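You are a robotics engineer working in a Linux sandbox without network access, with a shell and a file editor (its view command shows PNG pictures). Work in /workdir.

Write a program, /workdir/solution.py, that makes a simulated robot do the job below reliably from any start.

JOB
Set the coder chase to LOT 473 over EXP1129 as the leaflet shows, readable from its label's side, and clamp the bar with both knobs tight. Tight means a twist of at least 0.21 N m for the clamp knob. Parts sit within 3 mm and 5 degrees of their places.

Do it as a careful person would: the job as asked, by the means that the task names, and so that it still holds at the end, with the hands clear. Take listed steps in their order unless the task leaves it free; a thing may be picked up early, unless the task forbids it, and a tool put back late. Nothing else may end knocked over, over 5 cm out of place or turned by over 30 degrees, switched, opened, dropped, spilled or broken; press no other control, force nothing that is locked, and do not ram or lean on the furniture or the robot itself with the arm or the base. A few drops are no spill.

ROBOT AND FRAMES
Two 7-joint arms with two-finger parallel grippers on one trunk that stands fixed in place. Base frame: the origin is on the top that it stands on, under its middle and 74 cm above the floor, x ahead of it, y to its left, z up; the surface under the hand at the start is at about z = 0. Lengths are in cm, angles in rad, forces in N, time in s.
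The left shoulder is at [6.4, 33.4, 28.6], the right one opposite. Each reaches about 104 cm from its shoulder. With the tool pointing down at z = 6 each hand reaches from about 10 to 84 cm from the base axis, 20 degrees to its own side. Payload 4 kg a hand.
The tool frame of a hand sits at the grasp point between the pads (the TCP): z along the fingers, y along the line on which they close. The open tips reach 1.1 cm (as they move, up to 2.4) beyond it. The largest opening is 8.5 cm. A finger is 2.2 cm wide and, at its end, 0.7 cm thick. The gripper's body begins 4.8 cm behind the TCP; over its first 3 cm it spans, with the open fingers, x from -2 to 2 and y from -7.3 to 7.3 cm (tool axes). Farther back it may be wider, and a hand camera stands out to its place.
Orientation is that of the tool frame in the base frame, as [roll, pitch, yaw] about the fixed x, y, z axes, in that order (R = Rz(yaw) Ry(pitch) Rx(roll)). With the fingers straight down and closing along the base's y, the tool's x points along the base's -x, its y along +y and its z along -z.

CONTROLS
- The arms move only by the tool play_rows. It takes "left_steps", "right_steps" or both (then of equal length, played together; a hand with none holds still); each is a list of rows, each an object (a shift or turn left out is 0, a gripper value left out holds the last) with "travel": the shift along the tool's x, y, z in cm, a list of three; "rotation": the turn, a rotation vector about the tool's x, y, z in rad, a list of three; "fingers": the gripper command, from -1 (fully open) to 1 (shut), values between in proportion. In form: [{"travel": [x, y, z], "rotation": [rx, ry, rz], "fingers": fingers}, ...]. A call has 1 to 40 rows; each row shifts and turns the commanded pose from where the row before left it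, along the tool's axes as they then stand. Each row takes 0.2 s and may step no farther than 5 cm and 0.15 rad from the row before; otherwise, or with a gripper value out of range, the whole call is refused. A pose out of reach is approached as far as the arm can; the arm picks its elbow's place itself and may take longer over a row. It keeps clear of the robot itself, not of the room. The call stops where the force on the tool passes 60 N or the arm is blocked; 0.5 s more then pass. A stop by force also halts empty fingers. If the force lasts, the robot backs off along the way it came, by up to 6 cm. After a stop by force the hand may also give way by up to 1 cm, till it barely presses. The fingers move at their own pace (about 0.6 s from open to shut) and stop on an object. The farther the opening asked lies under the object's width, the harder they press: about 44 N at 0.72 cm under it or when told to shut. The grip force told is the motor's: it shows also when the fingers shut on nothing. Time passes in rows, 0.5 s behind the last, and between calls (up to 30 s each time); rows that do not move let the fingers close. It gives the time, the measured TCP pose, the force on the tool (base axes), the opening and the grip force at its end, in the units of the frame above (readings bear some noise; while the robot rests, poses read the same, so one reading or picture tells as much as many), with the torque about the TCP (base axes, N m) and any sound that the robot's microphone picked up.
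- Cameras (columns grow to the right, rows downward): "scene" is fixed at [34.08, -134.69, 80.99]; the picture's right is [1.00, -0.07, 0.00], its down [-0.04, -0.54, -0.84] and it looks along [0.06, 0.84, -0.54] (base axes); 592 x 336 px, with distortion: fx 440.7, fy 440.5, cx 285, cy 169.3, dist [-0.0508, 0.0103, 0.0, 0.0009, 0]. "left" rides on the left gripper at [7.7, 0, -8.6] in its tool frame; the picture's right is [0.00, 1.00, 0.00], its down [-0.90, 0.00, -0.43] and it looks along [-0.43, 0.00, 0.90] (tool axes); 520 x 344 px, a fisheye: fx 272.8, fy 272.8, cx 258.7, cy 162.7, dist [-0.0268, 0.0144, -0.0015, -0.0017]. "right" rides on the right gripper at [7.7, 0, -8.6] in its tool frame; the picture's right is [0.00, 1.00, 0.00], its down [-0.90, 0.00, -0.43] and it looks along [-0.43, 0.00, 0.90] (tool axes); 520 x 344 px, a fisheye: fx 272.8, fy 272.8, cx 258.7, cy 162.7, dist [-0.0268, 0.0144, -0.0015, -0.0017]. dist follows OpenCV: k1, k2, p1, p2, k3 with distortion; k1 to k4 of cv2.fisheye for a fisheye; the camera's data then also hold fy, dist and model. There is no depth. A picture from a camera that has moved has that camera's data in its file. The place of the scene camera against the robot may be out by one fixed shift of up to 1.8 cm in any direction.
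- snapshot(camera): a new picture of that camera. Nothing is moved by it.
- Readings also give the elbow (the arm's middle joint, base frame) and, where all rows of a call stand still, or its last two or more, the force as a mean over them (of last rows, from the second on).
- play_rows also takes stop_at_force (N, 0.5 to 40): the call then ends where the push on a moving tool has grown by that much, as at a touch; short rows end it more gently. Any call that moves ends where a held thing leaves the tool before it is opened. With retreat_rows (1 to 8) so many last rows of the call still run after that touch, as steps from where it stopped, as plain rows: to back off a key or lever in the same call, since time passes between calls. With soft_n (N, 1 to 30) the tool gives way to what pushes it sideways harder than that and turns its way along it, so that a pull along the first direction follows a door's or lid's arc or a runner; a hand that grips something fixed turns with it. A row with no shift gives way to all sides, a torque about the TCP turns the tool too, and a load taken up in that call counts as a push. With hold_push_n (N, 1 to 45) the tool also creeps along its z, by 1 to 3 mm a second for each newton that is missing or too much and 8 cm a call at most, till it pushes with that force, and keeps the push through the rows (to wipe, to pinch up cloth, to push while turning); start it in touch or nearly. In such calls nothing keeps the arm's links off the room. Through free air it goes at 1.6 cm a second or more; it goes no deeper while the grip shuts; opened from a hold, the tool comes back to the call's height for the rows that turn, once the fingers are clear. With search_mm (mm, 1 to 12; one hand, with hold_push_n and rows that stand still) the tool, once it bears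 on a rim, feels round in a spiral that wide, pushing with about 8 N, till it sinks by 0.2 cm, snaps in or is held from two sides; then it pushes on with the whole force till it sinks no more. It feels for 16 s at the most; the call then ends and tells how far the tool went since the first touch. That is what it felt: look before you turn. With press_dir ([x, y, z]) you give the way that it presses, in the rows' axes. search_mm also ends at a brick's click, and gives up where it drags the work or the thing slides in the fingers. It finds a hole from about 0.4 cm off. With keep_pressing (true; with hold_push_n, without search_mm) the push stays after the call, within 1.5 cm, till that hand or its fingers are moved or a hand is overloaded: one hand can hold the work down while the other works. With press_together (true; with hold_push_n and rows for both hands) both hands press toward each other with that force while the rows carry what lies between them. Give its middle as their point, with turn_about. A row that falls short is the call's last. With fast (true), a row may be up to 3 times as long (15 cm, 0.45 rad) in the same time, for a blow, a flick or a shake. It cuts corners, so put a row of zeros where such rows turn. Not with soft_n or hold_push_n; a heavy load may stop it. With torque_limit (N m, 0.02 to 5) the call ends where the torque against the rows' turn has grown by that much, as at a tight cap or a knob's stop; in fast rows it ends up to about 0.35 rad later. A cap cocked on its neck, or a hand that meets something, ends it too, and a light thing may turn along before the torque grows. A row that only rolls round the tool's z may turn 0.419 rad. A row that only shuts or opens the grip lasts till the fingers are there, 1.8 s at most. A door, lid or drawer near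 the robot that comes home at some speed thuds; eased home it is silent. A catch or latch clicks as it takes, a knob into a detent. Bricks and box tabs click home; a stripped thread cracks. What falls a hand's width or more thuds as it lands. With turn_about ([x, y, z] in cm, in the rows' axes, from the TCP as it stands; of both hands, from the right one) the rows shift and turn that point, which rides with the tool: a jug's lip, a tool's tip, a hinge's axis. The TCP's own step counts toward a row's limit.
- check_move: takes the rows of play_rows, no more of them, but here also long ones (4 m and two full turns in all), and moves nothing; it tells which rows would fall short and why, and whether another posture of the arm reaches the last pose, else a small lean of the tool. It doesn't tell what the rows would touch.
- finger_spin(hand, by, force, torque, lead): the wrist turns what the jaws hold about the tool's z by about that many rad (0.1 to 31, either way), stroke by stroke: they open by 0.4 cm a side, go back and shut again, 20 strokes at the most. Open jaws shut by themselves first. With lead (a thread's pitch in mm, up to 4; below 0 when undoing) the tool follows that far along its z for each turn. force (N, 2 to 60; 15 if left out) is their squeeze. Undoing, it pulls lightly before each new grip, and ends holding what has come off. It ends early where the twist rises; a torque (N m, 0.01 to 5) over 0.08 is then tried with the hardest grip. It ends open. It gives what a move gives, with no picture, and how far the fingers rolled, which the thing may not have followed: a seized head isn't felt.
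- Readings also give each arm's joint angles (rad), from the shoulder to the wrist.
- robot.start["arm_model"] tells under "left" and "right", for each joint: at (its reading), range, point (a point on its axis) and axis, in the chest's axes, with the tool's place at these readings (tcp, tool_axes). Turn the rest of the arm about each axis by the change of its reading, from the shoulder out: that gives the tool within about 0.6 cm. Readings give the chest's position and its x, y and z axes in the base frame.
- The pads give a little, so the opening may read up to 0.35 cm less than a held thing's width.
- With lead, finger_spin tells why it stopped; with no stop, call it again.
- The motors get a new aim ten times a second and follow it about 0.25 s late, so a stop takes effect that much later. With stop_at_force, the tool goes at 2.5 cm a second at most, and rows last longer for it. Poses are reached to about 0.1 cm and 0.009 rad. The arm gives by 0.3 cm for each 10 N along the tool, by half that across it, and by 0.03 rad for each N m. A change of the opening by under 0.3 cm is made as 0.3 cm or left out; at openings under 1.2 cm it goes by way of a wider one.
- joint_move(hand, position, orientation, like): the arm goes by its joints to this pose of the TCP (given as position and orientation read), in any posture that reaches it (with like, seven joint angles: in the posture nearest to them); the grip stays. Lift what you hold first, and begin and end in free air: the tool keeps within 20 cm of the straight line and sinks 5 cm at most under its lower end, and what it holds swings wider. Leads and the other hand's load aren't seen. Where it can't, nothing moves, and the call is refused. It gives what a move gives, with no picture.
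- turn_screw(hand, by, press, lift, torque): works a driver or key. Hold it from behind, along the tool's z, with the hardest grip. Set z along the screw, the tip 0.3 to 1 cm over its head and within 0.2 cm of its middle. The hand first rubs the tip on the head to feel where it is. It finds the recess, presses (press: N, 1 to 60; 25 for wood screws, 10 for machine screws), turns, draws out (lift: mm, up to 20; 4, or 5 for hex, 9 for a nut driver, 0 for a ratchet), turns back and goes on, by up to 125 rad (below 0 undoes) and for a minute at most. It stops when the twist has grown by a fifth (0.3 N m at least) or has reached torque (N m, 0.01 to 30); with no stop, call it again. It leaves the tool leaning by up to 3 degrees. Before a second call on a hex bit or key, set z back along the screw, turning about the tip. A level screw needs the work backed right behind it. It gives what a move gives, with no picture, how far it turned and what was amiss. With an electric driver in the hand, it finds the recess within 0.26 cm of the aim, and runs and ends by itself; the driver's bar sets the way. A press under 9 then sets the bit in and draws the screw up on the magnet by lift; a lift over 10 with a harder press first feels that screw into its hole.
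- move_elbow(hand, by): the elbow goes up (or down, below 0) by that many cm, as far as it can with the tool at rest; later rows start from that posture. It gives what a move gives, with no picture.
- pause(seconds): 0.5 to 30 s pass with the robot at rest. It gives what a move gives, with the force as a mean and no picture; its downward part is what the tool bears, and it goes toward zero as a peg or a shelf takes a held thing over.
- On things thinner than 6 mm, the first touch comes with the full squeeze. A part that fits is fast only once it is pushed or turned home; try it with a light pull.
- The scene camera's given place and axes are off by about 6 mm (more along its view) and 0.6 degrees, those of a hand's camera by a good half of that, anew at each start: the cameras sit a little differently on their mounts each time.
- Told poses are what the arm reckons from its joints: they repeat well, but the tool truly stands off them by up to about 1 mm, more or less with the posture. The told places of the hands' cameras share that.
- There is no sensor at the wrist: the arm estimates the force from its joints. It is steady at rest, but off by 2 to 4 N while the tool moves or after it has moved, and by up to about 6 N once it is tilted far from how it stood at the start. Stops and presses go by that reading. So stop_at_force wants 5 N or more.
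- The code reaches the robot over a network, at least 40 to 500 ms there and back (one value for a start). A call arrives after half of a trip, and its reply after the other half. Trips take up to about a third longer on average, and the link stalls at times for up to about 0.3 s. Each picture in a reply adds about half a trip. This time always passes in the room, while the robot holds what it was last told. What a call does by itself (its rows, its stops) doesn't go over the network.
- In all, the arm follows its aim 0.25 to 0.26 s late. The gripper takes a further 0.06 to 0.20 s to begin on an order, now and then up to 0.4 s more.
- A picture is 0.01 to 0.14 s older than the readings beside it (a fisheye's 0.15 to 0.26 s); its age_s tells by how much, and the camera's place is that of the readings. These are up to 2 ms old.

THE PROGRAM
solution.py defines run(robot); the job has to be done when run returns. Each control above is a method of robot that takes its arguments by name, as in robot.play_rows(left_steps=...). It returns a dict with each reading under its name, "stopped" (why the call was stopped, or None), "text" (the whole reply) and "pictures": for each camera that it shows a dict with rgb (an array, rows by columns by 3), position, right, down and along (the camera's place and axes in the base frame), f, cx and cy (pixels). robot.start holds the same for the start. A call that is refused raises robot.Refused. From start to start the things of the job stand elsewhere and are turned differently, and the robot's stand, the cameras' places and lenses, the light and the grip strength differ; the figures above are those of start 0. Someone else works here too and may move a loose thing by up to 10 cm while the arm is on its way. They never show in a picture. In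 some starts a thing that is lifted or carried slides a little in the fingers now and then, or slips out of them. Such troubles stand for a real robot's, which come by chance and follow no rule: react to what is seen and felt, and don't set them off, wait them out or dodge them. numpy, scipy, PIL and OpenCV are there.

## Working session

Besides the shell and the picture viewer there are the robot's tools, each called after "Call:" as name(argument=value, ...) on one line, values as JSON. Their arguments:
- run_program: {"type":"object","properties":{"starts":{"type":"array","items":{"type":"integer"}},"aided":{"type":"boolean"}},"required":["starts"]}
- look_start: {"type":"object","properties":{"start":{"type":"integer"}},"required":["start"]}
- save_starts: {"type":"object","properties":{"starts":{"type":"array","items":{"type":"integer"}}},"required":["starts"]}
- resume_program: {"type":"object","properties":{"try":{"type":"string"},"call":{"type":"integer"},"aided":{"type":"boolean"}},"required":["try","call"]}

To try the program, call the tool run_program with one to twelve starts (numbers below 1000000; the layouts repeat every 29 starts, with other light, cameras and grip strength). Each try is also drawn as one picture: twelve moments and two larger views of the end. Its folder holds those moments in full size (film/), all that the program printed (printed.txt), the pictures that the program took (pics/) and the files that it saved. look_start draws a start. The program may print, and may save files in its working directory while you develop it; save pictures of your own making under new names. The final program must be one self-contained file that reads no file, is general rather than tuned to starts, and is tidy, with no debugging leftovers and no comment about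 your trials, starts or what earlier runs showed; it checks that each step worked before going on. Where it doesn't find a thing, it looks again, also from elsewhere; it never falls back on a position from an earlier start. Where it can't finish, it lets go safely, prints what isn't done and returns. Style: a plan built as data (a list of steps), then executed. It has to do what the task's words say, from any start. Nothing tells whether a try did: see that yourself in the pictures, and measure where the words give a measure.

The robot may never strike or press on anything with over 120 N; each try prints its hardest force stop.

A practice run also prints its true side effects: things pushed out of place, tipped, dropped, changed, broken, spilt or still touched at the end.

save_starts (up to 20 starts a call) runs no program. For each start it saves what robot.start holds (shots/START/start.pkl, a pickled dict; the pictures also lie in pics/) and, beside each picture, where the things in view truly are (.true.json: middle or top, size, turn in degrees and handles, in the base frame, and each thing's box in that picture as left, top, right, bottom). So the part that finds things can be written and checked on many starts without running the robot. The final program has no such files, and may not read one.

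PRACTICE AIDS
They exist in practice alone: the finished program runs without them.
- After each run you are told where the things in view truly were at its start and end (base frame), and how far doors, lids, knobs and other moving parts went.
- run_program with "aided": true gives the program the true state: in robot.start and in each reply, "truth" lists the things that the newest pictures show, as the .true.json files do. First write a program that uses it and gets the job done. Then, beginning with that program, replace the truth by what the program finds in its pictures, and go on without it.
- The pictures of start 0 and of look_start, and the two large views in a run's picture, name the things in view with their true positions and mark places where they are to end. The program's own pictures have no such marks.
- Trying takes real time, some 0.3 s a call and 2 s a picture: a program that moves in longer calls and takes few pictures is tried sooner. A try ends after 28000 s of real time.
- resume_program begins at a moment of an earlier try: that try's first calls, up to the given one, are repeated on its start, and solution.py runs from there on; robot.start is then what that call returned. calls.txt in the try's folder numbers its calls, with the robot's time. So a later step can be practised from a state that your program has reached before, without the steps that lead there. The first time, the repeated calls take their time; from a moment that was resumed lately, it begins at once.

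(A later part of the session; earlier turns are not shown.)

```bash
cd /workdir; cat dev/p9_job.py; cat dev/wrap.py dev/build.sh dev/ed.py dev/lg
```

```text
# ---------------------------------------------------------------- handling the parts

ON_THE_BENCH = (0.2, 0.2, 0, 0, 0, 0.05)


def wanted(cell, kind, sign=""):
    """A loose part of that kind; it is looked for if none is known."""
    def known():
        return [part for part in cell.loose() if (part.kind, part.sign) == (kind, sign)]

    if not cell.search(known, cell.last_seen.get(sign or kind)):
        raise Trouble(f"{Part(kind, None, sign)} is not in sight")
    return max(known(), key=lambda part: part.match)


def look_at(cell, hand, part):
    """Corrects the pose of a loose part from a picture taken above it."""
    picture, name = hand.picture(), str(part)
    shows = part in cell.take_in(picture)
    if part.kind == "bar" and part in cell.parts:
        part.pose, shows = fit_part(picture, part, part.pose, (1, 1, 0, 0, 0, 0.1))
    if not shows:
        cell.forget(part)
    if not shows or str(part) != name:
        raise Trouble(f"{name} is not where it was")


def take(cell, part, berth):
    """Looks at the part from above it, grips it where it now is and lifts it."""
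    hand, part.pose, part.look = berth.hand, berth.pose, None
    hand.travel(berth.way_in()[0], berth.opening)
    look_at(cell, hand, part)
    D('take', hand.name, str(part), six(inverse(berth.pose) @ part.pose), xyy(part.pose), part.match, berth.opening, six(berth.grip.tool))  #D
    again = taking_berths(cell, part, [part.pose], [hand], [berth.grip])
    if not again or max(np.divide(apart(part.pose, berth.pose), (2.5, 0.4))) > 1:
        raise Trouble(f"{part} has to be taken in another way")
    hand.berth = berth = again[0]
    way = berth.way_in()
    hand.follow(way[:6], 0.6, berth.opening)
    if hand.feel(way[6:]):
        hand.set_fingers(0)
        D('gripped', hand.opening, hand.reading("gripper_force"))  #D
        picture = hand.picture()
        pose, shows = fit_part(picture, part, part.pose, ON_THE_BENCH)
        if shows and -0.45 < hand.opening - berth.grip.width < 0.25:
            hand.load, hand.held_at = part, inverse(picture.tool) @ pose
            if part.kind == "type":
                hand.held_at[:3, :3] = berth.grip.tool[:3, :3].T
                part.look = face_look(picture, picture.tool @ hand.held_at)
            D('held', six(berth.grip.tool @ hand.held_at))  #D
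            hand.leave()
            return
    else:
        hand.failures.append(way[0])
    hand.let_go()
    raise Trouble(f"{part} was not gripped")


def measure_load(hand):
    """Corrects where the held part sits in the fingers, between which it can slide and turn; returns the picture."""
    picture, part = hand.picture(), hand.load
    expected, across = picture.tool @ hand.held_at, np.abs(hand.held_at[1, :3])
    spread = np.r_[(0.12, 0.12, 0.5) * (1.1 - across), 0.005 + 0.1 * across]
    pose, shows = fit_part(picture, part, expected, (0, 0, 0.5, 0, 0, 0) if part.kind == "knob" else spread)
    D('load', six(inverse(expected) @ pose))  #D
    if shows:
        hand.held_at = inverse(picture.tool) @ pose
    picture.blockers += Part(part.kind, picture.tool @ hand.held_at).solids()
    return picture, shows


def set_down(cell, berth):
    """Stands the held part on the bench."""
    hand, part = berth.hand, berth.hand.load
    hand.travel(berth.way_in()[0])
    picture, _ = measure_load(hand)
    cell.take_in(picture)
    if not berths(cell, part, [berth.pose], [hand], [berth.grip], (1.2,), (berth.rise,)):
        raise Trouble(f"the place for {part} is taken")
    hand.berth = berth
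    way = way_out(berth.pose @ inverse(hand.held_at), berth.rise)[::-1]
    hand.follow(way[:6], 0.6)
    hand.feel([*way[6:], raised(way[-1], -0.3)], 6)
    hand.let_go()
    part.pose = berth.pose


def bring(cell, part, seat, berths_for):
    """Gets the part into a hand with a grip that suits its seat, which is given in the chase's axes.

    The hand ends above the seat.
    """
    for _ in range(6):
        ends = berths_for(cell, part, cell.chase.pose @ seat)
        carry = plan_carry(cell, part, ends)
        hand = carry.take.hand
        if not hand.calibrated:
            cell.calibrate(hand)
            continue
        take(cell, part, carry.take)
        if carry.leave in ends:
            hand.travel(carry.leave.way_in()[0])
            hand.berth = carry.leave
            return hand
        set_down(cell, carry.leave)
    raise Trouble(f"{part} cannot be brought to its place")


def lower_into_place(cell, hand, entry, beyond=0.0):
    """Lowers the held part to its berth, feeling for the way in where it meets an edge entry above that."""
    part, berth = hand.load, hand.berth
    place = inverse(cell.chase.pose) @ berth.pose
    for _ in range(3):
        picture, shows = measure_load(hand)
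        cell.fit_chase(picture)
        goal = cell.chase.pose @ place @ inverse(hand.held_at)
        way = way_out(goal, berth.rise)[::-1]
        if not shows or apart(goal, berth.pose @ berth.grip.tool)[1] > 0.25:
            raise Trouble(f"{part} has slid too far in the fingers")
        hand.follow([tool for tool in way if tool[2, 3] > goal[2, 3] + entry + 0.5], 0.5)
        hand.feel([raised(goal, -beyond)])
        if (hand.tool - goal)[2, 3] > entry / 2:
            hand.play([{}] * 2, hold_push_n=6, search_mm=4, press_dir=(-hand.tool[2, :3]).tolist())
            D('searched', six(inverse(goal) @ hand.tool), [(k, v) for k, v in cell.readings.items() if not k.startswith(('left', 'right', 'chest', 'text', 'pict'))])  #D
        if (hand.tool - goal)[2, 3] < entry / 2:
            return
        hand.leave()
    raise Trouble(f"{part} does not go into its place")


def check_seat(cell, hand, part, seat):
    """How high the part stands above its seat; None if it shows there neither from the hand's place nor from another."""
    def seen_in(picture):
        place = cell.chase.pose @ seat
        pose, shows = fit_part(picture, part, place, (0.04, 0.04, 0.5, 0.003, 0.003, 0.02))
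        D('seated', six(inverse(place) @ pose), shows)  #D
        return (pose - place)[2, 3] if shows else None

    part.look = None
    height = seen_in(hand.picture())
    if height is None:
        spot = (cell.chase.pose @ seat)[None, :3, 3]
        picture = cell.view(spot, np.ones(1), spot, 21, [hand], [yaw_of(hand.tool)])
        cell.fit_chase(picture)
        height = seen_in(picture)
    return height


def press_home(cell, hand, seat):
    """Pushes a block down with the shut fingers."""
    tool = hand.berth.way_in()[0]
    hand.travel(tool, 0)
    tool = frame((cell.chase.pose @ seat - tool)[:3, 3] - tip_reach(0) * tool[:3, 2]) @ tool
    hand.follow([raised(tool, 4)], 0.5)
    hand.feel([tool], 12)
    hand.leave()
    hand.set_fingers(hand.berth.opening)


def recover(cell):
    """After a trouble, the hands end empty and above the parts, and the chase's place is known."""
    for hand in cell.hands:
        if hand.load:
            hand.play([{}])
            hand.leave()
        elif hand.berth:
            hand.let_go()
    if cell.leaflet is not None and not cell.search(lambda: cell.chase in cell.parts, cell.last_seen.get("chase")):
        raise Trouble("the chase is not in sight")
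    for hand in cell.hands:
        if hand.load:
            set_down(cell, spare_berth(cell, hand))


# ---------------------------------------------------------------- the steps of the job

LEAD, THREAD_LENGTH, TWIST = 0.125, 0.78, 0.4


def survey(cell):
    if cell.leaflet is None:
        cell.look_round()
    cell.search(lambda: cell.chase in cell.parts and not cell.lacking())
    if cell.chase not in cell.parts:
        raise Trouble("the chase is not in sight")


def set_type(cell, sign, pocket):
    part, seat = wanted(cell, "type", sign), pocket_place(pocket)
    hand = bring(cell, part, seat, pocket_berths)
    short = (hand.berth.pose - cell.chase.pose @ seat)[2, 3]
    lower_into_place(cell, hand, TYPE_HEIGHT - HEAD_HEIGHT - short)
    hand.let_go()
    height = check_seat(cell, hand, part, seat)
    if height is not None and height > 0.45:
        press_home(cell, hand, seat)
        height = check_seat(cell, hand, part, seat)
    if height is None or height > 0.45:
        cell.forget(part)
        raise Trouble(f"{part} does not sit in its pocket")
    part.pose, part.placed, cell.filled[pocket] = cell.chase.pose @ seat, True, part


def lay_bar(cell):
    part, seat = wanted(cell, "bar"), frame((0, 0, SHOULDER + BAR_HEIGHT))
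    hand = bring(cell, part, seat, bar_berths)
    lower_into_place(cell, hand, STUD_TIP - SHOULDER, 0.2)
    hand.let_go()
    height = check_seat(cell, hand, part, seat)
    if height is None or height > 0.45:
        cell.forget(part)
        raise Trouble("the bar does not lie on the type")
    part.pose, part.placed = cell.chase.pose @ seat, True


def knob_place(x):
    return frame((x, 0, SHOULDER + BAR_HEIGHT + KNOB_HEIGHT))


def put_knob(cell, x):
    part, seat = wanted(cell, "knob"), raised(knob_place(x), THREAD_LENGTH)
    hand = bring(cell, part, seat, knob_berths)
    lower_into_place(cell, hand, STUD_TIP - SHOULDER - BAR_HEIGHT - THREAD_LENGTH, 0.3)
    hand.let_go()
    height = check_seat(cell, hand, part, seat)
    if height is None:
        cell.forget(part)
        raise Trouble("the knob does not sit on its stud")
    part.pose, part.placed = cell.chase.pose @ seat, True


def turn_tight(hand, part, knob, lowest):
    """Turns the knob between the fingers, stroke by stroke, until the twist has risen to TWIST three times over.

    After each stroke the hand takes for the stud's axis the place to which the knob has drawn it.
    """
    grip, stops, way = hand.berth.grip, 0, stroke(knob, hand.berth.grip)
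    for _ in range(round(2 * math.pi / STROKE_ANGLE * (THREAD_LENGTH / LEAD + 4))):
        at = int(np.argmin([apart(hand.tool, tool)[1] for tool in way]))
        hand.follow(way[max(at - 1, 0)::-1])
        hand.set_fingers(0)
        if hand.opening < grip.width - 0.7:
            raise Trouble("the knob is not between the fingers")
        stopped = hand.play(rows_along(way[0], list(way[1:]), 0.5 if stops else 1), torque_limit=TWIST)["stopped"]
        stops = stops + 1 if stopped and "torque" in stopped else 0
        held = hand.tool @ inverse(grip.tool)
        sunk = (STROKE_ANGLE / 2 - yaw_of(inverse(knob) @ held)) / (2 * math.pi) * LEAD
        D('stroke', stops, hand.opening, hand.reading("moment")[2], hand.reading("contact_force"), hand.reading("joint angles")[2], six(inverse(knob) @ held))  #D
        knob = shifted(knob, (*(held - knob)[:2, 3] / 2, max(-sunk, lowest - knob[2, 3])))
        part.pose, way = shifted(part.pose, (0, 0, (knob - part.pose)[2, 3])), stroke(knob, grip)
        hand.set_fingers(hand.berth.opening)
        if stops == 3:
            return hand.follow(way[1:len(way) // 2 + 1])
    raise Trouble("the knob does not get tight")


def tighten_knob(cell, x):
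    seat = knob_place(x)
    part = min(cell.parts, key=lambda p: apart(p.pose, cell.chase.pose @ seat)[0] + 99 * (p.kind != "knob"))
    berth = next(iter(turning_berths(cell, part, cell.chase.pose @ seat)), None)
    if berth is None:
        raise Trouble("no hand has room to turn the knob")
    hand, place = berth.hand, inverse(cell.chase.pose) @ berth.pose
    if not hand.calibrated:
        cell.calibrate(hand)
    hand.travel(berth.way_in()[0], berth.opening)
    hand.berth = berth
    cell.fit_chase(hand.picture())
    lowest = (cell.chase.pose @ seat)[2, 3]
    knob = raised(cell.chase.pose @ place, part.pose[2, 3] - lowest)
    way = berth.way_in(knob)
    hand.follow(way[1:-3], 0.6)
    if not hand.feel(way[-3:]):
        raise Trouble("the fingers do not get round the knob")
    try:
        turn_tight(hand, part, knob, lowest)
    except Trouble:
        hand.failures.append(berth.way_in()[0])
        raise
    hand.leave()
    height = check_seat(cell, hand, part, seat)
    if part.pose[2, 3] > lowest + 0.2 and (height is None or height > 0.4):
        raise Trouble("the knob sticks before it is down")


def clear_hands(cell):
    for hand in cell.hands:
        hand.withdraw()


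LINES = ("LOT 473", "EXP1129")
PLAN = [
    ("find the parts", survey),
    *((f"set {sign} in line {row + 1}", set_type, sign, (row, column))
      for row, line in enumerate(LINES) for column, sign in enumerate(line) if sign != " "),
    ("lay the bar over the studs", lay_bar),
    ("put a knob on the left stud", put_knob, -STUD_X),
    ("put a knob on the right stud", put_knob, STUD_X),
    ("tighten the left knob", tighten_knob, -STUD_X),
    ("tighten the right knob", tighten_knob, STUD_X),
    ("clear the hands", clear_hands),
]


def attempt(cell, name, step, *arguments):
    """Does a step, and does it again after a trouble; tells whether it is done."""
    for count in range(8):
        try:
            if count:
                recover(cell)
            step(cell, *arguments)
            return True
        except Trouble as trouble:
            print(f"{name}: {trouble}")
            D('TROUBLE', trouble)  #D
    return False


def run(robot):
    cell = Cell(robot)
    for index, step in enumerate(PLAN):
        if SKIP(cell, index): continue  #D
        if not attempt(cell, *step):
            for last_step in (recover, clear_hands):
                with contextlib.suppress(Trouble):
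                    last_step(cell)
            print("Not done:", "; ".join(name for name, *_ in PLAN[index:]))
            return
    print("The chase is set and clamped.")
import pickle,time,os
_run=run
_LOG=open('log.txt','w');_N=[0]
def D(*a):
    print(*[np.round(x,3).tolist() if isinstance(x,(np.ndarray,float)) else x for x in a],file=_LOG,flush=True)
def xyy(T): return np.array([T[0,3],T[1,3],T[2,3],math.degrees(yaw_of(T))])
def six(T): return np.r_[T[:3,3],np.degrees(turn_vector(T[:3,:3]))]
RESUME=globals().get('RESUME');ONLY=globals().get('ONLY')
def SKIP(cell,index):
    if RESUME:
        if index<RESUME[1]: return True
        if index==RESUME[1]:
            class U(pickle.Unpickler):
                def persistent_load(s,k): return {'robot':cell.robot,'cell':cell,'bank':cell.bank}.get(k) if k in('robot','cell','bank') else globals()[k]
            vars(cell).update(U(open(f'/workdir/runs/{RESUME[0]}/state{index}.pkl','rb')).load())
            cell.readings=cell.robot.start if 'left_position' in cell.robot.start else cell.readings
    if ONLY and index not in ONLY: return True
    D('=====',index,PLAN[index][0],cell.readings['time'],'call',_N[0])
    if index:
        class P(pickle.Pickler):
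            def persistent_id(s,o):
                if o is cell.robot: return 'robot'
                if o is cell: return 'cell'
                if o is cell.bank: return 'bank'
                if isinstance(o,type) and globals().get(o.__name__) is o and o.__module__==Cell.__module__: return o.__name__
        d=dict(vars(cell));d['pictures']=[];d['readings']={k:v for k,v in cell.readings.items() if k!='pictures'}
        keep=[h.last_picture for h in cell.hands]
        for h in cell.hands:
            h.last_picture=p=copy.copy(h.last_picture);p.rgb=np.zeros(p.rgb.shape[:2]+(0,));p.blue=p.light=None
        P(open(f'state{index}.pkl','wb')).dump(d)
        for h,p in zip(cell.hands,keep): h.last_picture=p
def run(robot):
    rec=[];t0=time.time()
    def pack(r):
        r=dict(r)
        if r.get('pictures'): r['pictures']={c:{**d,'rgb':cv2.imencode('.png',d['rgb'])[1]} for c,d in r['pictures'].items()}
        return r
    class R:
        start=robot.start; Refused=robot.Refused
        def __getattr__(s,k):
            def f(**a):
                _N[0]+=1
                try: r=getattr(robot,k)(**a)
                except robot.Refused as e:
                    rec.append((k,a,str(e)));D('#',len(rec),k,'REFUSED',e);raise
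                rec.append((k,a,pack(r)))
                if r.get('sound') or r.get('sounds'): D('#',len(rec),'SOUND',r.get('sound') or r.get('sounds'))
                if k=='check_move':
                    if 'fall short' in r['text']: D('#',len(rec),r['text'][:5],r['text'].split('(',1)[-1][:100])
                elif k=='snapshot': D('#',len(rec),'snap',a['camera'])
                elif k!='play_rows' or r.get('stopped'): D('#',len(rec),k,{x:y for x,y in a.items() if 'steps' not in x and x not in('position','orientation','like')},(r.get('stopped') or '').split('; the commanded')[0][:160],r.get('time'))
                return r
            return f
    r=R()
    if RESUME:
        r.start={**pickle.load(open(f'/workdir/runs/{RESUME[0]}/rec.pkl','rb'))['start'],**{k:v for k,v in robot.start.items() if k not in('pictures','arm_model')}}
        r.start['pictures']={c:{**d,'rgb':cv2.imdecode(d['rgb'],1)} for c,d in r.start['pictures'].items()}
    try: _run(r)
    finally:
        D('real',round(time.time()-t0),'cpu',round(time.process_time()))
        pickle.dump({'start':pack(r.start),'rec':rec},open('rec.pkl','wb'))
#!/bin/bash
# dev/build.sh final  -> tidy file;  dev/build.sh [extra.py] -> with recorder
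cd /workdir
if [ "$1" = final ]; then cat dev/p[0-9]*.py | grep -v '#D$' > solution.py; else cat dev/p[0-9]*.py "$@" dev/wrap.py > solution.py; fi
python3 -c "import ast;ast.parse(open('solution.py').read())"; wc -l solution.py
def sub(f,a,b):
    import glob
    f=glob.glob(f'/workdir/dev/{f}_*.py')[0];s=open(f).read();assert s.count(a)==1,(f,a,s.count(a));open(f,'w').write(s.replace(a,b))
def cut(f,a,b,new):
    import glob
    f=glob.glob(f'/workdir/dev/{f}_*.py')[0];s=open(f).read();i=s.index(a);j=s.index(b,i) if b else len(s);open(f,'w').write(s[:i]+new+s[j:])
#!/bin/bash
grep -v "^new\|^# .* snap\|^  fit type\|move_elbow" /workdir/runs/$1/log.txt | sed -E 's/\((left|right) hand\): the force on the tool changed by as much as was asked//; s/, /,/g; s/-0\.0\b/0/g; s/\b0\.0\b/0/g' | cut -c1-${2:-200}
```

```bash
cd /workdir; cat dev/p3_picture.py dev/p4_room.py; cat dev/mock.py tmp/m.py
```

```text
# ---------------------------------------------------------------- pictures


class Picture:
    """A picture with its camera, and the solids that are known to stand in its view."""

    def __init__(self, data, blockers, tint=None):
        axes = np.array([data["right"], data["down"], data["along"]], float).T
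        self.told = frame(data["position"], Rotation.from_matrix(axes).as_rotvec())
        self.pose = self.told
        self.focal, self.centre = np.array([data["f"], data["fy"]]), np.array([data["cx"], data["cy"]])
        self.lens, self.fisheye = np.array(data["dist"], float), data["model"] == "fisheye"
        self.blockers = list(blockers)
        self.rgb = data["rgb"].astype(np.float32)
        logs = np.log(cv2.GaussianBlur(self.rgb, (0, 0), 0.7) + 6)
        blue, light = logs[..., 2] - logs[..., 0], logs[..., 1]
        self.tint = self.bench_tint(blue, light) if tint is None else tint
        bench = (np.abs(blue - self.tint) < 0.07) & (light > 3.9)
        self.level = np.median(light[bench]) if bench.mean() > 0.02 else np.percentile(light, 65)
        # Both are zero on the bench's blue top, whatever the light and the camera's colour cast.
        self.blue, self.light = blue - self.tint, light - self.level

    @staticmethod
    def bench_tint(blue, light):
        values = blue[(light > 3.9) & (blue < 1.0)]
        tint = np.percentile(values, 90)
        for _ in range(5):
            tint = np.median(values[np.abs(values - tint) <= 0.1])
        return tint

    @property
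    def eye(self):
        return self.pose[:3, 3]

    def project(self, points, pose=None):
        pose = self.pose if pose is None else pose
        local = (points - pose[:3, 3]) @ pose[:3, :3]
        side, k = np.hypot(local[..., 0], local[..., 1]) + 1e-9, self.lens
        if self.fisheye:
            angle = np.arctan2(side, local[..., 2])
            radius = angle * np.polyval([k[3], k[2], k[1], k[0], 1], np.minimum(angle, 1.3) ** 2)
        else:
            slope = side / np.maximum(local[..., 2], 1e-3)
            radius = slope * np.polyval([k[4], k[1], k[0], 1], np.minimum(slope, 1.5) ** 2)
        return self.centre + self.focal * local[..., :2] * (radius / side)[..., None]

    def inside(self, pixels, border=3):
        size = np.array(self.rgb.shape[1::-1])
        within = ((pixels > border) & (pixels < size - 1 - border)).all(axis=-1)
        return within & (np.linalg.norm(pixels - self.centre, axis=-1) < 1.05 * self.focal[0])

    def sees(self, points, also=()):
        seen = self.inside(self.project(points))
        for solid in (*self.blockers, *also):
            seen[seen] = ~solid.hides(self.eye, points[seen])
        return seen

    def sample(self, image, pixels):
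        grid = pixels.astype(np.float32).reshape(-1, pixels.shape[-2], 2)
        values = cv2.remap(image, grid, None, cv2.INTER_LINEAR, borderMode=cv2.BORDER_REPLICATE)
        return values.reshape(pixels.shape[:-1] + image.shape[2:])

    def at(self, image, points):
        return self.sample(image, self.project(points))

    def exactly(self, image, points):
        """Like at, but smooth down to the least shift of the points."""
        return map_coordinates(image, np.moveaxis(self.project(points), -1, 0)[::-1], float, order=1, mode="nearest")

    def sharpness(self, points):
        """Pixels to the centimetre on a level face, along its most foreshortened way."""
        way = self.eye - points
        return self.focal[0] * way[..., 2] / (way * way).sum(axis=-1)


def lattice(xs, ys, z=0.0):
    """Points in rows of equal y."""
    x, y = np.meshgrid(xs, ys)
    return np.stack([x, y, np.full(x.shape, z, float)], axis=-1)


def lattice_index(points, spots):
    """Rows and columns of the lattice points nearest to the spots."""
    index = np.round((spots - points[0, 0])[..., 1::-1] / (points[0, 1, 0] - points[0, 0, 0])).astype(int)
    return tuple(np.clip(index, 0, np.array(points.shape[:2]) - 1).T)


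def span(half, step):
    count = round(half / step)
    return np.arange(-count, count + 1) * step


def blur(image, sigma):
    return cv2.GaussianBlur(np.asarray(image, np.float32), (0, 0), sigma)


def best_matches(layers, pattern, points, yaws, count=1, gap=6.0):
    """Where a pattern, turned by any of the yaws, answers most to maps that lie over a lattice of points.

    pattern(x, y) gives one weight for each map.  The result is a list of (score, pose), best first.
    """
    step = points[0, 1, 0] - points[0, 0, 0]
    local = lattice(span(pattern.radius, step), span(pattern.radius, step))
    best, best_yaw = np.full(points.shape[:2], -np.inf), np.zeros(points.shape[:2])
    for yaw in yaws:
        x, y, _ = np.moveaxis(local @ turn(yaw * UP), -1, 0)
        weights = [np.asarray(w, np.float32) for w in pattern(x, y, yaw)]
        score = sum(cv2.filter2D(np.asarray(layer, np.float32), -1, w, borderType=cv2.BORDER_CONSTANT)
                    for layer, w in zip(layers, weights)) * step ** 2
        best_yaw[score > best] = yaw
        best = np.maximum(best, score)
    found = []
    for _ in range(count):
        index = np.unravel_index(best.argmax(), best.shape)
        found.append((best[index], flat(*points[index][:2], best_yaw[index])))
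        best[np.linalg.norm(points - points[index], axis=-1) < gap] = -np.inf
    return found


def within(x, y, half_x, half_y, soft=0.25):
    """1 inside a rectangle about the origin, 0 outside, with a soft rim."""
    return np.clip((half_x - np.abs(x)) / soft + 0.5, 0, 1) * np.clip((half_y - np.abs(y)) / soft + 0.5, 0, 1)


def bench_shows(picture, points):
    """Whether the picture has the bench's colour at each point."""
    return (np.abs(picture.at(picture.blue, points)) < 0.12) & (picture.at(picture.light, points) > -0.7)


def mosaic(pictures, points, feature, also=()):
    """The mean of feature(picture) over the pictures that see each point, weighted by their sharpness."""
    total, weight = 0.0, 0.0
    for picture in pictures:
        share = picture.sees(points, also) * np.maximum(picture.sharpness(points), 0) ** 2
        total, weight = total + share * feature(picture), weight + share
    return total / (weight + 1.0), np.sqrt(weight)


@dataclass
class Outline:
    """Points on a thing's edges, each with the way along its edge and the way in which a picture's value rises."""
    channel: str
    points: np.ndarray
    along: np.ndarray
    rising: np.ndarray
    least: float
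    rim: bool = False
    either: bool = False

    @staticmethod
    def of(channel, sides, step, least, sign=1, rim=False):
        """From sides (a, b) that go anticlockwise round an area; sign is 1 where the value is higher outside.

        With sign 0 it may be higher on either side.  Of a rim, only the sides count behind which the camera sees the bench.
        """
        points, along = [], []
        for a, b in np.array(sides, float):
            length = np.linalg.norm(b - a)
            count = max(1, round(length / step))
            points += [a + (b - a) * (i + 0.5) / count for i in range(count)]
            along += [(b - a) / length] * count
        rising = (sign or 1) * np.cross(along, UP)
        return Outline(channel, np.array(points), np.array(along), rising, least, rim, not sign)


def rectangle(x, y, z, half_x, half_y, trim=0.25):
    """Its four sides, without the corners."""
    corners = np.array([(x - half_x, y - half_y, z), (x + half_x, y - half_y, z),
                        (x + half_x, y + half_y, z), (x - half_x, y + half_y, z)])
    sides = []
    for a, b in zip(corners, np.roll(corners, -1, axis=0)):
        cut = trim * (b - a) / np.linalg.norm(b - a)
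        sides.append((a + cut, b - cut))
    return sides


def circle(x, y, z, radius, count=16):
    corners = [(x + radius * math.cos(a), y + radius * math.sin(a), z) for a in np.linspace(0, 2 * math.pi, count + 1)]
    return list(zip(corners, corners[1:]))


@dataclass
class Sighting:
    """Where a picture shows the points of an outline; only the place across each edge counts."""
    picture: Picture
    points: np.ndarray
    pixels: np.ndarray
    across: np.ndarray
    sought: int

    def errors(self, pose, camera=None):
        return ((self.picture.project(apply(pose, self.points), camera) - self.pixels) * self.across).sum(axis=1)


def sight(picture, pose, outline, reach, own=()):
    """Looks for each point of the outline up to reach from where it should show."""
    seen = picture.sees(apply(pose, outline.points), [Box(pose @ b.pose, b.half) for b in own])
    if outline.rim:
        seen &= ((apply(inverse(pose), picture.eye) - outline.points) * np.cross(outline.along, UP)).sum(axis=1) < 0
    points = outline.points[seen]
    if not len(points):
        return Sighting(picture, points, np.zeros((0, 2)), np.zeros((0, 2)), 0)
    pixels = picture.project(apply(pose, points))
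    along, rising = (picture.project(apply(pose, points + 0.1 * way[seen])) - pixels
                     for way in (outline.along, outline.rising))
    along /= np.linalg.norm(along, axis=1, keepdims=True)
    across = along[:, ::-1] * (1, -1)
    scale = (across * rising).sum(axis=1)
    across *= np.sign(scale)[:, None]
    reaches = np.maximum(np.abs(scale) * 10 * reach, 1.5)[:, None]
    offsets = span(reaches.max() + 1.5, 0.25)
    line = pixels[:, None] + across[:, None] * offsets[:, None]
    image = getattr(picture, outline.channel)
    profile = sum(picture.sample(image, line + along[:, None] * s) for s in (-1, 0, 1)) / 3
    slope = np.gradient(cv2.GaussianBlur(profile, (9, 1), 2.0), axis=1) * 4
    slope = np.abs(slope) if outline.either else slope
    peak = (slope > np.roll(slope, 1, 1)) & (slope >= np.roll(slope, -1, 1)) & (np.abs(offsets) <= reaches)
    worth = np.where(peak & (slope > outline.least), slope * (1 - 0.6 * (offsets / reaches) ** 2), 0)
    rows = np.flatnonzero(worth.max(axis=1) > 0)
    columns = worth[rows].argmax(axis=1)
    before, top, after = (slope[rows, columns + k] for k in (-1, 0, 1))
    found = offsets[columns] + 0.125 * (before - after) / (before - 2 * top + after)
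    return Sighting(picture, points[rows], pixels[rows] + across[rows] * found[:, None], across[rows], len(points))


def nudged(pose, values):
    return pose @ frame(values[:3], values[3:6])


def best_fit(errors, spread, starts, weight):
    """The six values that make the errors least, sought from the best of some shifts; each counts in its spread."""
    start = min((np.r_[shift / (spread[:3] + 1e-9), 0, 0, 0] for shift in starts),
                key=lambda values: np.linalg.norm(errors(values)))
    return least_squares(lambda v: np.concatenate([v - 10, weight * errors(v - 10)]), start + 10, diff_step=0.002,
                         max_nfev=25).x - 10


def softened(errors, scale):
    """Errors that count less and less beyond the scale."""
    return np.sign(errors) * np.sqrt(np.log1p((errors / scale) ** 2))


def fit_outlines(pictures, pose, outlines, spread, reaches, own=()):
    """The pose at which the outlines best meet the pictures' edges, and the share of each outline that does.

    spread says how far the pose may be off along and about its own axes.
    """
    spread, values = np.array(spread, float), np.zeros(6)
    for reach in reaches:
        groups = [[sight(p, nudged(pose, values * spread), outline, reach, own) for p in pictures]
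                  for outline in outlines]

        def errors(v):
            moved = nudged(pose, v * spread)
            return np.concatenate([v] + [softened(s.errors(moved), max(4 * reach, 0.7)) for g in groups for s in g])
        values = least_squares(errors, values, max_nfev=15).x
    pose = nudged(pose, values * spread)
    met = [sum((np.abs(s.errors(pose)) < max(4 * reaches[-1], 1.0)).sum() for s in group)
           / max(sum(s.sought for s in group), 8) for group in groups]
    return pose, np.array(met)


def fit_mount(pictures, pose, outlines, own):
    """How a camera truly sits on its mount, from its pictures of one thing that stands on the bench.

    The result is the camera's correction, the thing's pose and the least share of its outlines that a picture meets.
    """
    spread, values = np.array([0.4, 0.4, 0.4, 0.008, 0.008, 0.008, 1, 1, 0.05, 0.002, 0.002, 0.05]), np.zeros(12)
    for reach in (0.9, 0.6, 0.35, 0.2, 0.15):
        for picture in pictures:
            picture.pose = nudged(picture.told, values * spread)
        groups = [[sight(p, nudged(pose, (values * spread)[6:]), o, reach, own) for o in outlines] for p in pictures]

        def errors(v):
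            moved, mount = nudged(pose, (v * spread)[6:]), nudged(np.eye(4), v * spread)
            return np.concatenate([v] + [softened(s.errors(moved, s.picture.told @ mount), max(4 * reach, 0.6))
                                         for group in groups for s in group])
        values = least_squares(errors, values, max_nfev=15).x
    mount, pose = nudged(np.eye(4), values * spread), nudged(pose, (values * spread)[6:])
    met = [sum((np.abs(s.errors(pose, s.picture.told @ mount)) < 1).sum() for s in group)
           / max(sum(s.sought for s in group), 8) for group in groups]
    return mount, pose, min(met)


# ---------------------------------------------------------------- the bench and what stands on it for good

REACHED = lattice(np.arange(-25, 100, 0.5), np.arange(-95, 95, 0.5))
SHEET_WIDTH, SHEET_HEIGHT, SHEET_LEAN, WALL_BEHIND = 42.0, 31.3, math.radians(29), 19.0
TRAY_HALF, TRAY_TOP = (7.5, 5.3), 2.7


def sheet_of(leaflet):
    """The leaflet's sheet: x along its foot, y up its face."""
    return leaflet @ frame(rotvec=(math.pi / 2 - SHEET_LEAN, 0, 0))


def leaflet_solids(leaflet):
    """The sheet and its prop."""
    half = SHEET_WIDTH / 2 + 0.4
    return [box(sheet_of(leaflet), (-half, -0.4, -1.5), (half, SHEET_HEIGHT, 0.4)),
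            box(leaflet, (-half, 0, -1), (half, WALL_BEHIND, 0.5)), box(leaflet, (-half, 9, 0), (half, WALL_BEHIND, 14))]


def find_wall(pictures, leaflet):
    """The back of the bench, where its blue top ends behind the leaflet."""
    sides = [((55, 0, 0), (24, 0, 0)), ((-24, 0, 0), (-55, 0, 0))]
    wall, _ = fit_outlines(pictures, leaflet @ frame((0, WALL_BEHIND, 0)), [Outline.of("blue", sides, 2, 0.02, -1)],
                           (0, 3, 0, 0, 0, 0.1), (8, 4, 2))
    return wall


def find_leaflet(pictures):
    """The leaflet by its foot, a pale edge of its width on the blue top, and by the printed sheet above that."""
    def slope(picture, axis):
        paleness = np.clip(-picture.at(picture.blue, REACHED), 0.1, 0.3) * (picture.at(picture.light, REACHED) > -0.4)
        return np.gradient(blur(paleness, 1.2), axis=axis)

    def foot(x, y, yaw):
        along = 3 * within(x, y, SHEET_WIDTH / 2, 1.0) - 2 * within(x, y, SHEET_WIDTH / 2 + 8, 1.0)
        beside = within(np.abs(x) - SHEET_WIDTH / 2 - 5, y - 5, 3, 3) - 0.5 * within(x, y - 4, SHEET_WIDTH / 2, 2)
        return -math.sin(yaw) * along, math.cos(yaw) * along, 0.04 * beside
    foot.radius = SHEET_WIDTH / 2 + 10

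    def printed(leaflet):
        face = apply(sheet_of(leaflet), lattice(span(19.5, 0.75), np.arange(1.5, 27, 0.75)))
        paper, seen = mosaic(pictures, face, lambda p: p.at(p.blue, face) < -0.2)
        ink, _ = mosaic(pictures, face, lambda p: p.at(np.abs(p.light - blur(p.light, 3)), face) > 0.1)
        return paper[seen > 2].mean() * min(ink[seen > 2].mean() / 0.15, 1) if (seen > 2).mean() > 0.3 else 0

    lean, half = sheet_of(np.eye(4)), SHEET_WIDTH / 2
    outlines = []
    for side in (((-half, 0, 0), (half, 0, 0)), ((half, 1, 0), (half, 16, 0)), ((-half, 16, 0), (-half, 1, 0))):
        level = Outline.of("blue", [side], 1.5, 0.04)
        outlines.append(Outline("blue", *(apply(lean, v) for v in (level.points, level.along, level.rising)), 0.04))
    layers = [mosaic(pictures, REACHED, lambda p: slope(p, axis))[0] for axis in (1, 0)]
    layers.append(mosaic(pictures, REACHED, lambda p: bench_shows(p, REACHED))[0] > 0.15)
    best, leaflet = 0.1, None
    for _, pose in best_matches(layers, foot, REACHED, np.radians(np.arange(0, 360, 2)), count=30):
        if printed(pose) > 0.6:
            pose, met = fit_outlines(pictures, pose, outlines, (5, 2, 0, 0, 0, 0.1), (6, 3, 1.5))
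            score = printed(pose) * met[0] * (met[1] + met[2]) / 2
            if score > best:
                best, leaflet = score, pose
    D('leaflet', best)  #D
    return leaflet


def find_trays(pictures):
    """The wooden trays, which hold spare type that is to be left alone."""
    points = REACHED + TRAY_TOP * UP

    def wood(picture):
        return (picture.at(picture.blue, points) < -0.6) & (picture.at(picture.light, points) > -1.0)

    def board(x, y, yaw):
        return [2 * within(x, y, *TRAY_HALF) - within(x, y, TRAY_HALF[0] + 1.5, TRAY_HALF[1] + 1.5)]
    board.radius = 12

    found = best_matches([mosaic(pictures, points, wood)[0]], board, points, np.radians(np.arange(0, 180, 2)), 4, 12)
    return [pose for score, pose in found if score > 55]


exec(open('/workdir/dev/load.py').read())
ROOMS=pickle.load(open('/workdir/tmp/rooms.pkl','rb'))
class Mock:
    class Refused(Exception): pass
    def __init__(s,n):
        s.start=pickle.load(open(f'/workdir/shots/{n}/start.pkl','rb'));s.r={k:v for k,v in s.start.items() if k not in('pictures','arm_model')}
        s.arms={h:Arm(h,s.start) for h in('left','right')};s.rows=0;s.r['stopped']=None
    def put(s,h,T):
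        q=s.arms[h].posture(T[None]);e=s.arms[h].links(q)[1];s.r=dict(s.r)
        s.r[h+'_position']=T[:3,3];s.r[h+'_orientation']=Rotation.from_matrix(T[:3,:3]).as_euler('xyz');s.r[h+'_joint angles']=q[0];s.r[h+'_elbow']=e[0]
    def check_move(s,**k): return {'text':'every row is in reach'}
    def play_rows(s,left_steps=None,right_steps=None,**k):
        for h,rows in(('left',left_steps),('right',right_steps)):
            if rows:
                assert len(rows)<=40;T=tool_from(s.r,h);s.rows+=len(rows)+2.5
                for r in rows:
                    assert np.linalg.norm(r.get('travel',0))<=5 and np.linalg.norm(r.get('rotation',0))<=.15
                    T=T@frame(r.get('travel',(0,0,0)),r.get('rotation',(0,0,0)))
                    if 'fingers' in r: s.r[h+'_gripper_width']=(1-r['fingers'])*4.25
                s.put(h,T)
        return s.r
    def move_elbow(s,**k): return s.r
    def joint_move(s,hand,position,orientation,like):
        s.rows+=(np.abs(np.array(like)-s.r[hand+'_joint angles']).max()*3+.7)*5;s.put(hand,tool_from({'_position':position,'_orientation':orientation},''));s.r[hand+'_joint angles']=np.array(like);return s.r
def mock_cell(n,behind=19):
    m=Mock(n);c=Cell(m);L,tr=ROOMS[n%29]
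    for h in c.hands:
        p=h.arm.polar(h.tool);m.put(h.name,h.arm.from_polar(np.array([[p[0],33,38,-math.copysign(2.1,p[3]),0,0]]))[0]);c.readings=m.r
    c.leaflet=L;c.fixtures=MAST+leaflet_solids(L)+[box(L@frame((0,behind,0)),(-200,0,-10),(200,50,200))]
    c.trays=[box(t,(-7.9,-5.7,-.4),(7.9,5.7,2.4)) for t in tr]
    for t in truth(n):
        k='type' if 'type' in t['name'] else t['name'].split()[-1]
        p=Part(k,tpose(t),tname(t) if k=='type' else '');c.parts.append(p)
        if k=='chase': c.chase=p
    c.top=(apply(inverse(L),REACHED)[...,1]<0)&(apply(inverse(L),REACHED)[...,1]>-48)&(np.abs(apply(inverse(L),REACHED)[...,0])<50)
    c.choose_rests()
    return m,c
def D(*a): pass
exec(open('/workdir/dev/mock.py').read())
ORDER=[('type',s,pocket_place(p),pocket_berths) for s,p in zip("LOT473EXP1129",[(0,c) for c in(0,1,2,4,5,6)]+[(1,c) for c in range(7)])]
ORDER+=[('bar','',frame((0,0,2.5)),bar_berths)]+[('knob','',frame((x,0,4.4+.75)),knob_berths) for x in(-10.2,10.2)]
def gname(b):
    g=b.grip;return f"{b.hand.name[0]}{'L' if g.width>2.5 else 's'}{round(math.degrees(math.acos(min(1,-g.tool[2,2]))))}"
for n in map(int,sys.argv[2:]):
    m,c=mock_cell(n);t=time.time();out=[];c.chase.pose[2,3]=2.7
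    for h in c.hands: h.calibrated=True
    for kind,sg,seat,bf in ORDER:
        part=([p for p in c.loose() if (p.kind,p.sign)==(kind,sg)] or [None])[0]
        if part is None and kind=='knob': part=Part('knob',knob0);c.parts.append(part)
        if part is None: continue
        if kind=='knob': knob0=part.pose
        s=(sg or kind)+':'
        try:
            for i in range(3 if kind!='type' or sys.argv[1]=='all' else 0):
                ends=bf(c,part,c.chase.pose@seat);C=plan_carry(c,part,ends);a,b=C.take,C.leave;h=a.hand;h.berth=a
                m.r[h.name+'_gripper_width']=a.opening;h.travel(a.way_in()[0]);h.load,h.held_at=part,inverse(a.grip.tool);m.r[h.name+'_gripper_width']=a.grip.width
                h.travel(b.way_in()[0]);h.load=None;part.pose=b.pose
                s+=gname(a)+('' if b in ends else '>')+('^' if b in ends and b.rise<2 else '')+(f'({len(ends)})' if kind!='type' else '')
                if b in ends: break
        except Trouble as e:
            s+=' !!'+str(e)
            for h in c.hands: h.load=None
        part.pose=c.chase.pose@seat;part.placed=True
        if kind=='knob':
            tb=turning_berths(c,part,raised(part.pose,-.75));s+=' turn:'+(f'{gname(tb[0])}({len(tb)},{tb[0].cost:.1f})' if tb else '!!')
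        if s[-1]!=':': out.append(s)
    print(n,' '.join(out),f'{time.time()-t:.0f}s rows {m.rows*.2:.0f}s',flush=True)
```

```bash
cd /workdir; ls runs | tail -8; grep -n "new type 4\|TROUBLE\|forget\|=====" runs/020_start59/log.txt | head -60; cat tmp/fal.py; cat dev/load.py; cat tmp/v.py
```

```text
019_start14
019_start21
019_start24
020_start42
020_start45
020_start47
020_start59
021_start45
1:===== 0 find the parts 0.0 call 0
20:new type 4 [31.626, 23.345, 3.8, 0.561] 0.899 5.436
46:===== 1 set L in line 1 92.4 call 38
75:===== 2 set O in line 1 144.7 call 74
79:TROUBLE the type O has to be taken in another way
115:===== 3 set T in line 1 204.1 call 119
149:===== 4 set 4 in line 1 257.4 call 160
158:TROUBLE the type 4 was not gripped
162:forget the type 4 [31.803, 23.817, 3.8, 0.35]
163:forget the type 4 [31.803, 23.817, 3.8, 0.35]
164:TROUBLE the type 4 is not where it was
218:new type 4 [-10.5, 27.192, 3.8, -144.872] 0.87 6.858
221:forget the type 4 [-10.5, 27.192, 3.8, -144.872]
222:forget the type 4 [-10.5, 27.192, 3.8, -144.872]
223:TROUBLE the type 4 is not where it was
245:new type 4 [33.466, 19.728, 3.8, -77.083] 0.861 4.832
249:forget the type 4 [33.466, 19.728, 3.8, -77.083]
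250:forget the type 4 [33.466, 19.728, 3.8, -77.083]
251:TROUBLE the type 4 is not where it was
318:TROUBLE the type 4 is not in sight
382:TROUBLE the type 4 is not in sight
403:new type 4 [-10.267, 38.241, 3.8, -143.641] 0.861 4.626
421:forget the type 4 [-10.267, 38.241, 3.8, -143.641]
422:forget the type 4 [-10.267, 38.241, 3.8, -143.641]
423:TROUBLE the type 4 is not where it was
483:TROUBLE the type 4 is not in sight
exec(open('/workdir/dev/load.py').read())
ROOMS=pickle.load(open('/workdir/tmp/rooms.pkl','rb'))
ims=[]
for a in sys.argv[1:]:
    r,ns=a.split(':');P=rec_pics(r);n0=int(r.split('start')[1])%29
    for n in map(int,ns.split(',')):
        while n not in P: n+=1
        p=P[n];p.blockers+=leaflet_solids(ROOMS[n0][0])
        known=[box(t,(-7.9,-5.7,-.4),(7.9,5.7,2.7)) for t in ROOMS[n0][1]]+[s for t in truth(n0) if 'type' not in t['name'] for s in Part(t['name'].split()[-1],tpose(t)).solids()]
        t0=time.time();F=find_fallen(p,known);print(r,n,[(round(f.match,2),(f.pose@frame((0,0,-1.9)))[:3,3]) for f in F],round(time.time()-t0,1))
        im=draw(p,[[0,0,-999]],1.5)
        for f in F:
            for s in f.solids(): draw(p,apply(s.pose,s.half*list(itertools.product((-1,1),repeat=3))),1.5,im=im)
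        ims.append(im[:400,90:690])
while len(ims)%2: ims.append(ims[0]*0)
cv2.imwrite('/workdir/tmp/a.png',np.vstack([np.hstack(ims[i:i+2]) for i in range(0,len(ims),2)]))
import sys,pickle,glob,json,time
src=''.join(open(f).read() for f in sorted(glob.glob('/workdir/dev/p[0-9]*.py')))
exec(compile(src,'/workdir/tmp/all.py','exec')); open('/workdir/tmp/all.py','w').write(src)
np.set_printoptions(precision=2,suppress=True,linewidth=170)
def tool_from(r,h):
    T=np.eye(4);T[:3,3]=r[h+'_position'];T[:3,:3]=Rotation.from_euler('xyz',r[h+'_orientation']).as_matrix();return T
def mkpic(c,data,r,arms):
    bl=list(MAST)
    for h,A in arms.items():
        T=tool_from(r,h)
        if h==c: bl+=A.solids(T,np.array(r[h+'_elbow']))[:3]+finger_boxes(T,r[h+'_gripper_width'])
        else: bl+=A.solids(T,np.array(r[h+'_elbow']))+finger_boxes(T,r[h+'_gripper_width'])+[rod(apply(T,(0,0,-13)),apply(T,(7,0,-13)),5)]
    p=Picture(data,bl);p.name=c;return p
def start_pics(st):
    arms={h:Arm(h,st) for h in('left','right')}
    return [mkpic(c,d,st,arms) for c,d in st['pictures'].items()]
def run_pics(path):
    K=pickle.load(open(path,'rb'));st=K['start'];arms={h:Arm(h,st) for h in('left','right')}
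    return start_pics(st),[mkpic(p[0],p[1],p[2],arms) for p in K['pics']]
def xyy(T): return np.array([T[0,3],T[1,3],math.degrees(yaw_of(T))])
def truth(s):
    T={}
    for c in ['scene','right','left']:
        for t in json.load(open(f'/workdir/shots/{s%29}/pics/000_{c}.true.json'))['things']: T[(t['name'],tuple(t['centre']))]=t
    return list(T.values())
def draw(p,pts,s=2,col=(0,255,255),im=None):
    if im is None: im=cv2.resize(p.rgb[...,::-1].astype(np.uint8),None,fx=s,fy=s,interpolation=cv2.INTER_CUBIC)
    uv=p.project(np.asarray(pts,float).reshape(-1,3))
    for u in uv[p.inside(uv)]: cv2.circle(im,(int(round((u[0]+.5)*s-.5)),int(round((u[1]+.5)*s-.5))),1,col,-1)
    return im
NAMES={'letter l':'L','letter o':'O','letter t':'T','four':'4','seven':'7','three':'3','letter e':'E','letter x':'X','letter p':'P','one':'1','two':'2','nine':'9'}
def tname(t): return NAMES.get(t['name'].replace(' type block',''),t['name'].split()[-1])
def tpose(t): return flat(*t['centre'][:2],math.radians(t['yaw']),t['foot_top_z'][1] if 'chase' not in t['name'] else 2.5)
def D(*a): print(*[np.round(x,3).tolist() if isinstance(x,(np.ndarray,float)) else x for x in a])
def six(T): return np.r_[T[:3,3],np.degrees(turn_vector(T[:3,:3]))]
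def unpack(r):
    if isinstance(r,dict) and r.get('pictures'):
        r=dict(r);r['pictures']={c:{**d,'rgb':cv2.imdecode(d['rgb'],1)} for c,d in r['pictures'].items()}
    return r
def load_rec(run):
    K=pickle.load(open(glob.glob(f'/workdir/runs/{run}/rec.pkl')[0],'rb'));return unpack(K['start']),K['rec']
def rec_pics(run):
    st,rec=load_rec(run);arms={h:Arm(h,st) for h in('left','right')};r=st;out={}
    for i,(k,a,x) in enumerate(rec):
        if k=='snapshot':
            p=out[i+1]=mkpic(a['camera'],unpack(x)['pictures'][a['camera']],r,arms);p.readings=r;p.number=i+1
            if p.name!='scene': p.tool=p.told@inverse(Picture(st['pictures'][p.name],[]).told)@tool_from(st,p.name)
        elif k!='check_move' and isinstance(x,dict): r=x
    return out
class End(BaseException): pass
class Replay:
    class Refused(Exception): pass
    def __init__(s,run,upto=10**9): s.start,s.rec=load_rec(run);s.i=0;s.upto=upto
    def __getattr__(s,k):
        def f(**a):
            if s.i>=min(len(s.rec),s.upto): raise End()
            n,_,r=s.rec[s.i];s.i+=1
            if n!=k: raise End(f'diverged at {s.i}: {k} vs {n}')
            if isinstance(r,str): raise s.Refused(r)
            return unpack(r)
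        return f
exec(open('/workdir/dev/load.py').read())
# tmp/v.py run:n,n,n ...
ims=[]
for a in sys.argv[1:]:
    r,ns=a.split(':');st,rec=load_rec(r)
    for n in map(int,ns.split(',')):
        while rec[n-1][0]!='snapshot': n+=1
        im=cv2.resize(list(unpack(rec[n-1][2])['pictures'].values())[0]['rgb'][...,::-1].copy(),(416,275),interpolation=cv2.INTER_AREA);cv2.putText(im,f'{r[-2:]}:{n}',(4,14),0,.5,(0,255,255),1);ims.append(im)
while len(ims)%3: ims.append(ims[0]*0)
cv2.imwrite('/workdir/tmp/a.png',np.vstack([np.hstack(ims[i:i+3]) for i in range(0,len(ims),3)]))
```

```bash
cd /workdir; grep -n "new type\|TROUBLE\|forget\|=====" runs/020_start45/log.txt | head -70
```

```text
1:===== 0 find the parts 0.0 call 0
17:new type 4 [60.027, 32.805, 3.8, -61.966] 0.956 5.501
18:new type 1 [33.501, 18.174, 3.8, -103.021] 0.984 7.699
19:new type 2 [46.426, 30.601, 3.8, 43.054] 0.975 8.037
20:new type X [30.752, 43.584, 3.8, -69.723] 0.981 7.519
21:new type L [23.198, 37.616, 3.8, 136.369] 0.979 7.463
22:new type O [25.439, 49.964, 3.8, 59.05] 0.983 6.022
23:new type 9 [6.369, 24.918, 3.8, -147.911] 0.953 4.59
28:new type P [31.391, -3.059, 3.8, -79.889] 0.985 7.231
29:new type E [32.838, 6.956, 3.8, 165.769] 0.983 7.768
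30:new type spare [18.444, 11.72, 3.8, -135.116] 0.982 8.868
33:new type spare [44.202, 46.007, 3.8, -136.996] 0.946 8.113
34:new type spare [50.879, 44.068, 3.8, -134.82] 0.985 8.222
35:new type 3 [56.145, 59.008, 3.8, -7.46] 0.981 8.594
36:new type 1 [44.01, 61.809, 3.8, 127.558] 0.985 8.056
52:new type T [0.996, 13.032, 3.8, -162.47] 0.985 8.059
58:new type 7 [11.377, -8.449, 3.8, 119.95] 0.964 7.713
59:===== 1 set L in line 1 130.8 call 59
101:TROUBLE the type L was not gripped
104:forget the type L [34.904, 52.005, 3.8, 89.237]
105:forget the type L [34.904, 52.005, 3.8, 89.237]
106:TROUBLE the type L is not where it was
133:new type 4 [72.709, 93.168, 3.8, 38.096] 0.869 5.275
166:TROUBLE the type L is not in sight
201:new type 4 [71.106, 94.609, 3.8, 26.653] 0.879 5.674
202:new type 4 [66.506, 89.027, 3.8, -144.373] 0.862 6.804
224:new type 1 [39.227, 36.858, 3.8, 110.917] 0.861 4.746
239:TROUBLE the type L is not in sight
254:new type 4 [17.73, 62.017, 3.8, 173.584] 0.866 7.562
266:new type 4 [66.211, 31.498, 3.8, -5.256] 0.874 5.833
269:new type 4 [57.96, 94.695, 3.8, -172.948] 0.882 4.73
272:forget the type 4 [17.73, 62.017, 3.8, 173.584]
280:forget the type 4 [57.96, 94.695, 3.8, -172.948]
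310:TROUBLE the type L is not in sight
314:new type 4 [48.738, 29.331, 3.8, -15.523] 0.874 4.712
325:forget the type 4 [66.211, 31.498, 3.8, -5.256]
334:new type 4 [83.718, 78.379, 3.8, -97.143] 0.864 4.826
353:new type 4 [-19.854, 22.142, 3.8, 171.59] 0.868 4.835
403:forget the type 4 [48.738, 29.331, 3.8, -15.523]
408:TROUBLE the type L is not in sight
442:new type 4 [18.098, 61.628, 3.8, 174.96] 0.863 4.683
445:new type 4 [72.12, 83.114, 3.8, -127.912] 0.883 5.741
453:forget the type 4 [-19.854, 22.142, 3.8, 171.59]
473:TROUBLE the type L is not in sight
503:forget the type 4 [18.098, 61.628, 3.8, 174.96]
537:TROUBLE the type L is not in sight
```

```bash
cd /workdir; grep -h "^new type" runs/01[789]*/log.txt runs/020_start42/log.txt runs/020_start47/log.txt | awk '{print $(NF-1), $NF, $3}' | sort -n | head -30; echo; grep -h "^take.*type" runs/01[789]*/log.txt runs/020*/log.txt | sed -E 's/.*type ([^ ]+) \[[^]]*\] \[[^]]*\] ([0-9.]+).*/\2 \1/' | sort -n | head -12; sed -n 149,166p runs/020_start59/log.txt | cut -c1-200; sed -n 90,108p runs/020_start45/log.txt | cut -c1-220
```

```text
0.87 4.52 4
0.872 4.579 9
0.878 4.883 4
0.898 5.326 spare
0.901 5.603 spare
0.905 5.123 spare
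0.913 5.085 3
0.916 5.175 9
0.92 4.532 4
0.925 6.601 3
0.927 7.211 spare
0.928 6.286 9
0.929 8.035 spare
0.936 6.164 9
0.937 4.598 2
0.937 6.731 4
0.938 7.035 spare
0.94 6.448 spare
0.94 8.579 spare
0.942 4.837 L
0.945 4.501 P
0.945 6.51 spare
0.945 6.988 spare
0.946 9.083 spare
0.947 4.674 spare
0.947 5.907 4
0.947 6.94 9
0.948 5.556 1
0.949 5.068 4
0.949 5.408 L

0.932 4
0.934 4
0.944 4
0.95 4
0.951 1
0.951 1
0.951 4
0.953 X
0.956 3
0.959 1
0.961 1
0.961 4
===== 4 set 4 in line 1 257.4 call 160
posture right [0.962, 0.93, -0.422] [1.141, 0.889, -0.0] 6.701
# 163 move_elbow {'hand': 'right', 'by': 15}  263.6
# 164 snap right
take right the type 4 [0.181, 0.47, 0.0, 0.0, 0.0, -0.21] [31.803, 23.817, 3.8, 0.35] 0.95 4.8 [0.25, 0.0, 1.199, 180.0, 0.0, 0.0]
feel [-0.003, -0.021, -0.021, 0.32, -0.115, -0.05] [0.2, -0.1, 1.8]
gripped 0.0 21.7
# 169 snap right
  fit type 4 0.0
TROUBLE the type 4 was not gripped
posture right [1.005, 0.925, -0.312] [1.139, 0.9, -0.0] 5.07
# 176 move_elbow {'hand': 'right', 'by': 15}  276.9
# 177 snap right
forget the type 4 [31.803, 23.817, 3.8, 0.35]
forget the type 4 [31.803, 23.817, 3.8, 0.35]
TROUBLE the type 4 is not where it was
posture right [1.075, 0.82, -0.133] [1.125, 0.814, -0.0] 2.097
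# 181 snap right
posture left [-0.506, 0.45, -0.658] [-0.014, 0.363, 0.0] 9.181
# 107 move_elbow {'hand': 'left', 'by': 15}  218.1
# 108 snap left
mount left [0.345, 0.073, -0.492, -0.263, 0.294, -0.315] [29.956, 27.987, 2.805, -0.021, 0.143, -135.173] 0.909
posture left [-0.642, 0.356, -0.065] [-0.587, 0.354, 0.0] 1.318
# 111 snap left
take left the type L [0.005, 0.096, 0.0, 0.0, 0.0, -0.763] [34.904, 52.005, 3.8, 89.237] 0.986 4.8 [0.25, -0.0, 1.199, 0.0, 180.0, 0.0]
feel [0.014, -0.102, 0.089, 0.091, -0.229, 0.108] [-1.7, -1.0, 1.1]
gripped 0.0 31.6
# 116 snap left
  fit type L 0.0
TROUBLE the type L was not gripped
posture left [-0.632, 0.358, -0.049] [-0.591, 0.356, 0.0] 1.154
# 124 snap left
forget the type L [34.904, 52.005, 3.8, 89.237]
forget the type L [34.904, 52.005, 3.8, 89.237]
TROUBLE the type L is not where it was
posture left [-0.593, 0.176, -0.068] [-0.531, 0.174, 0.0] 0.944
# 129 snap left
```

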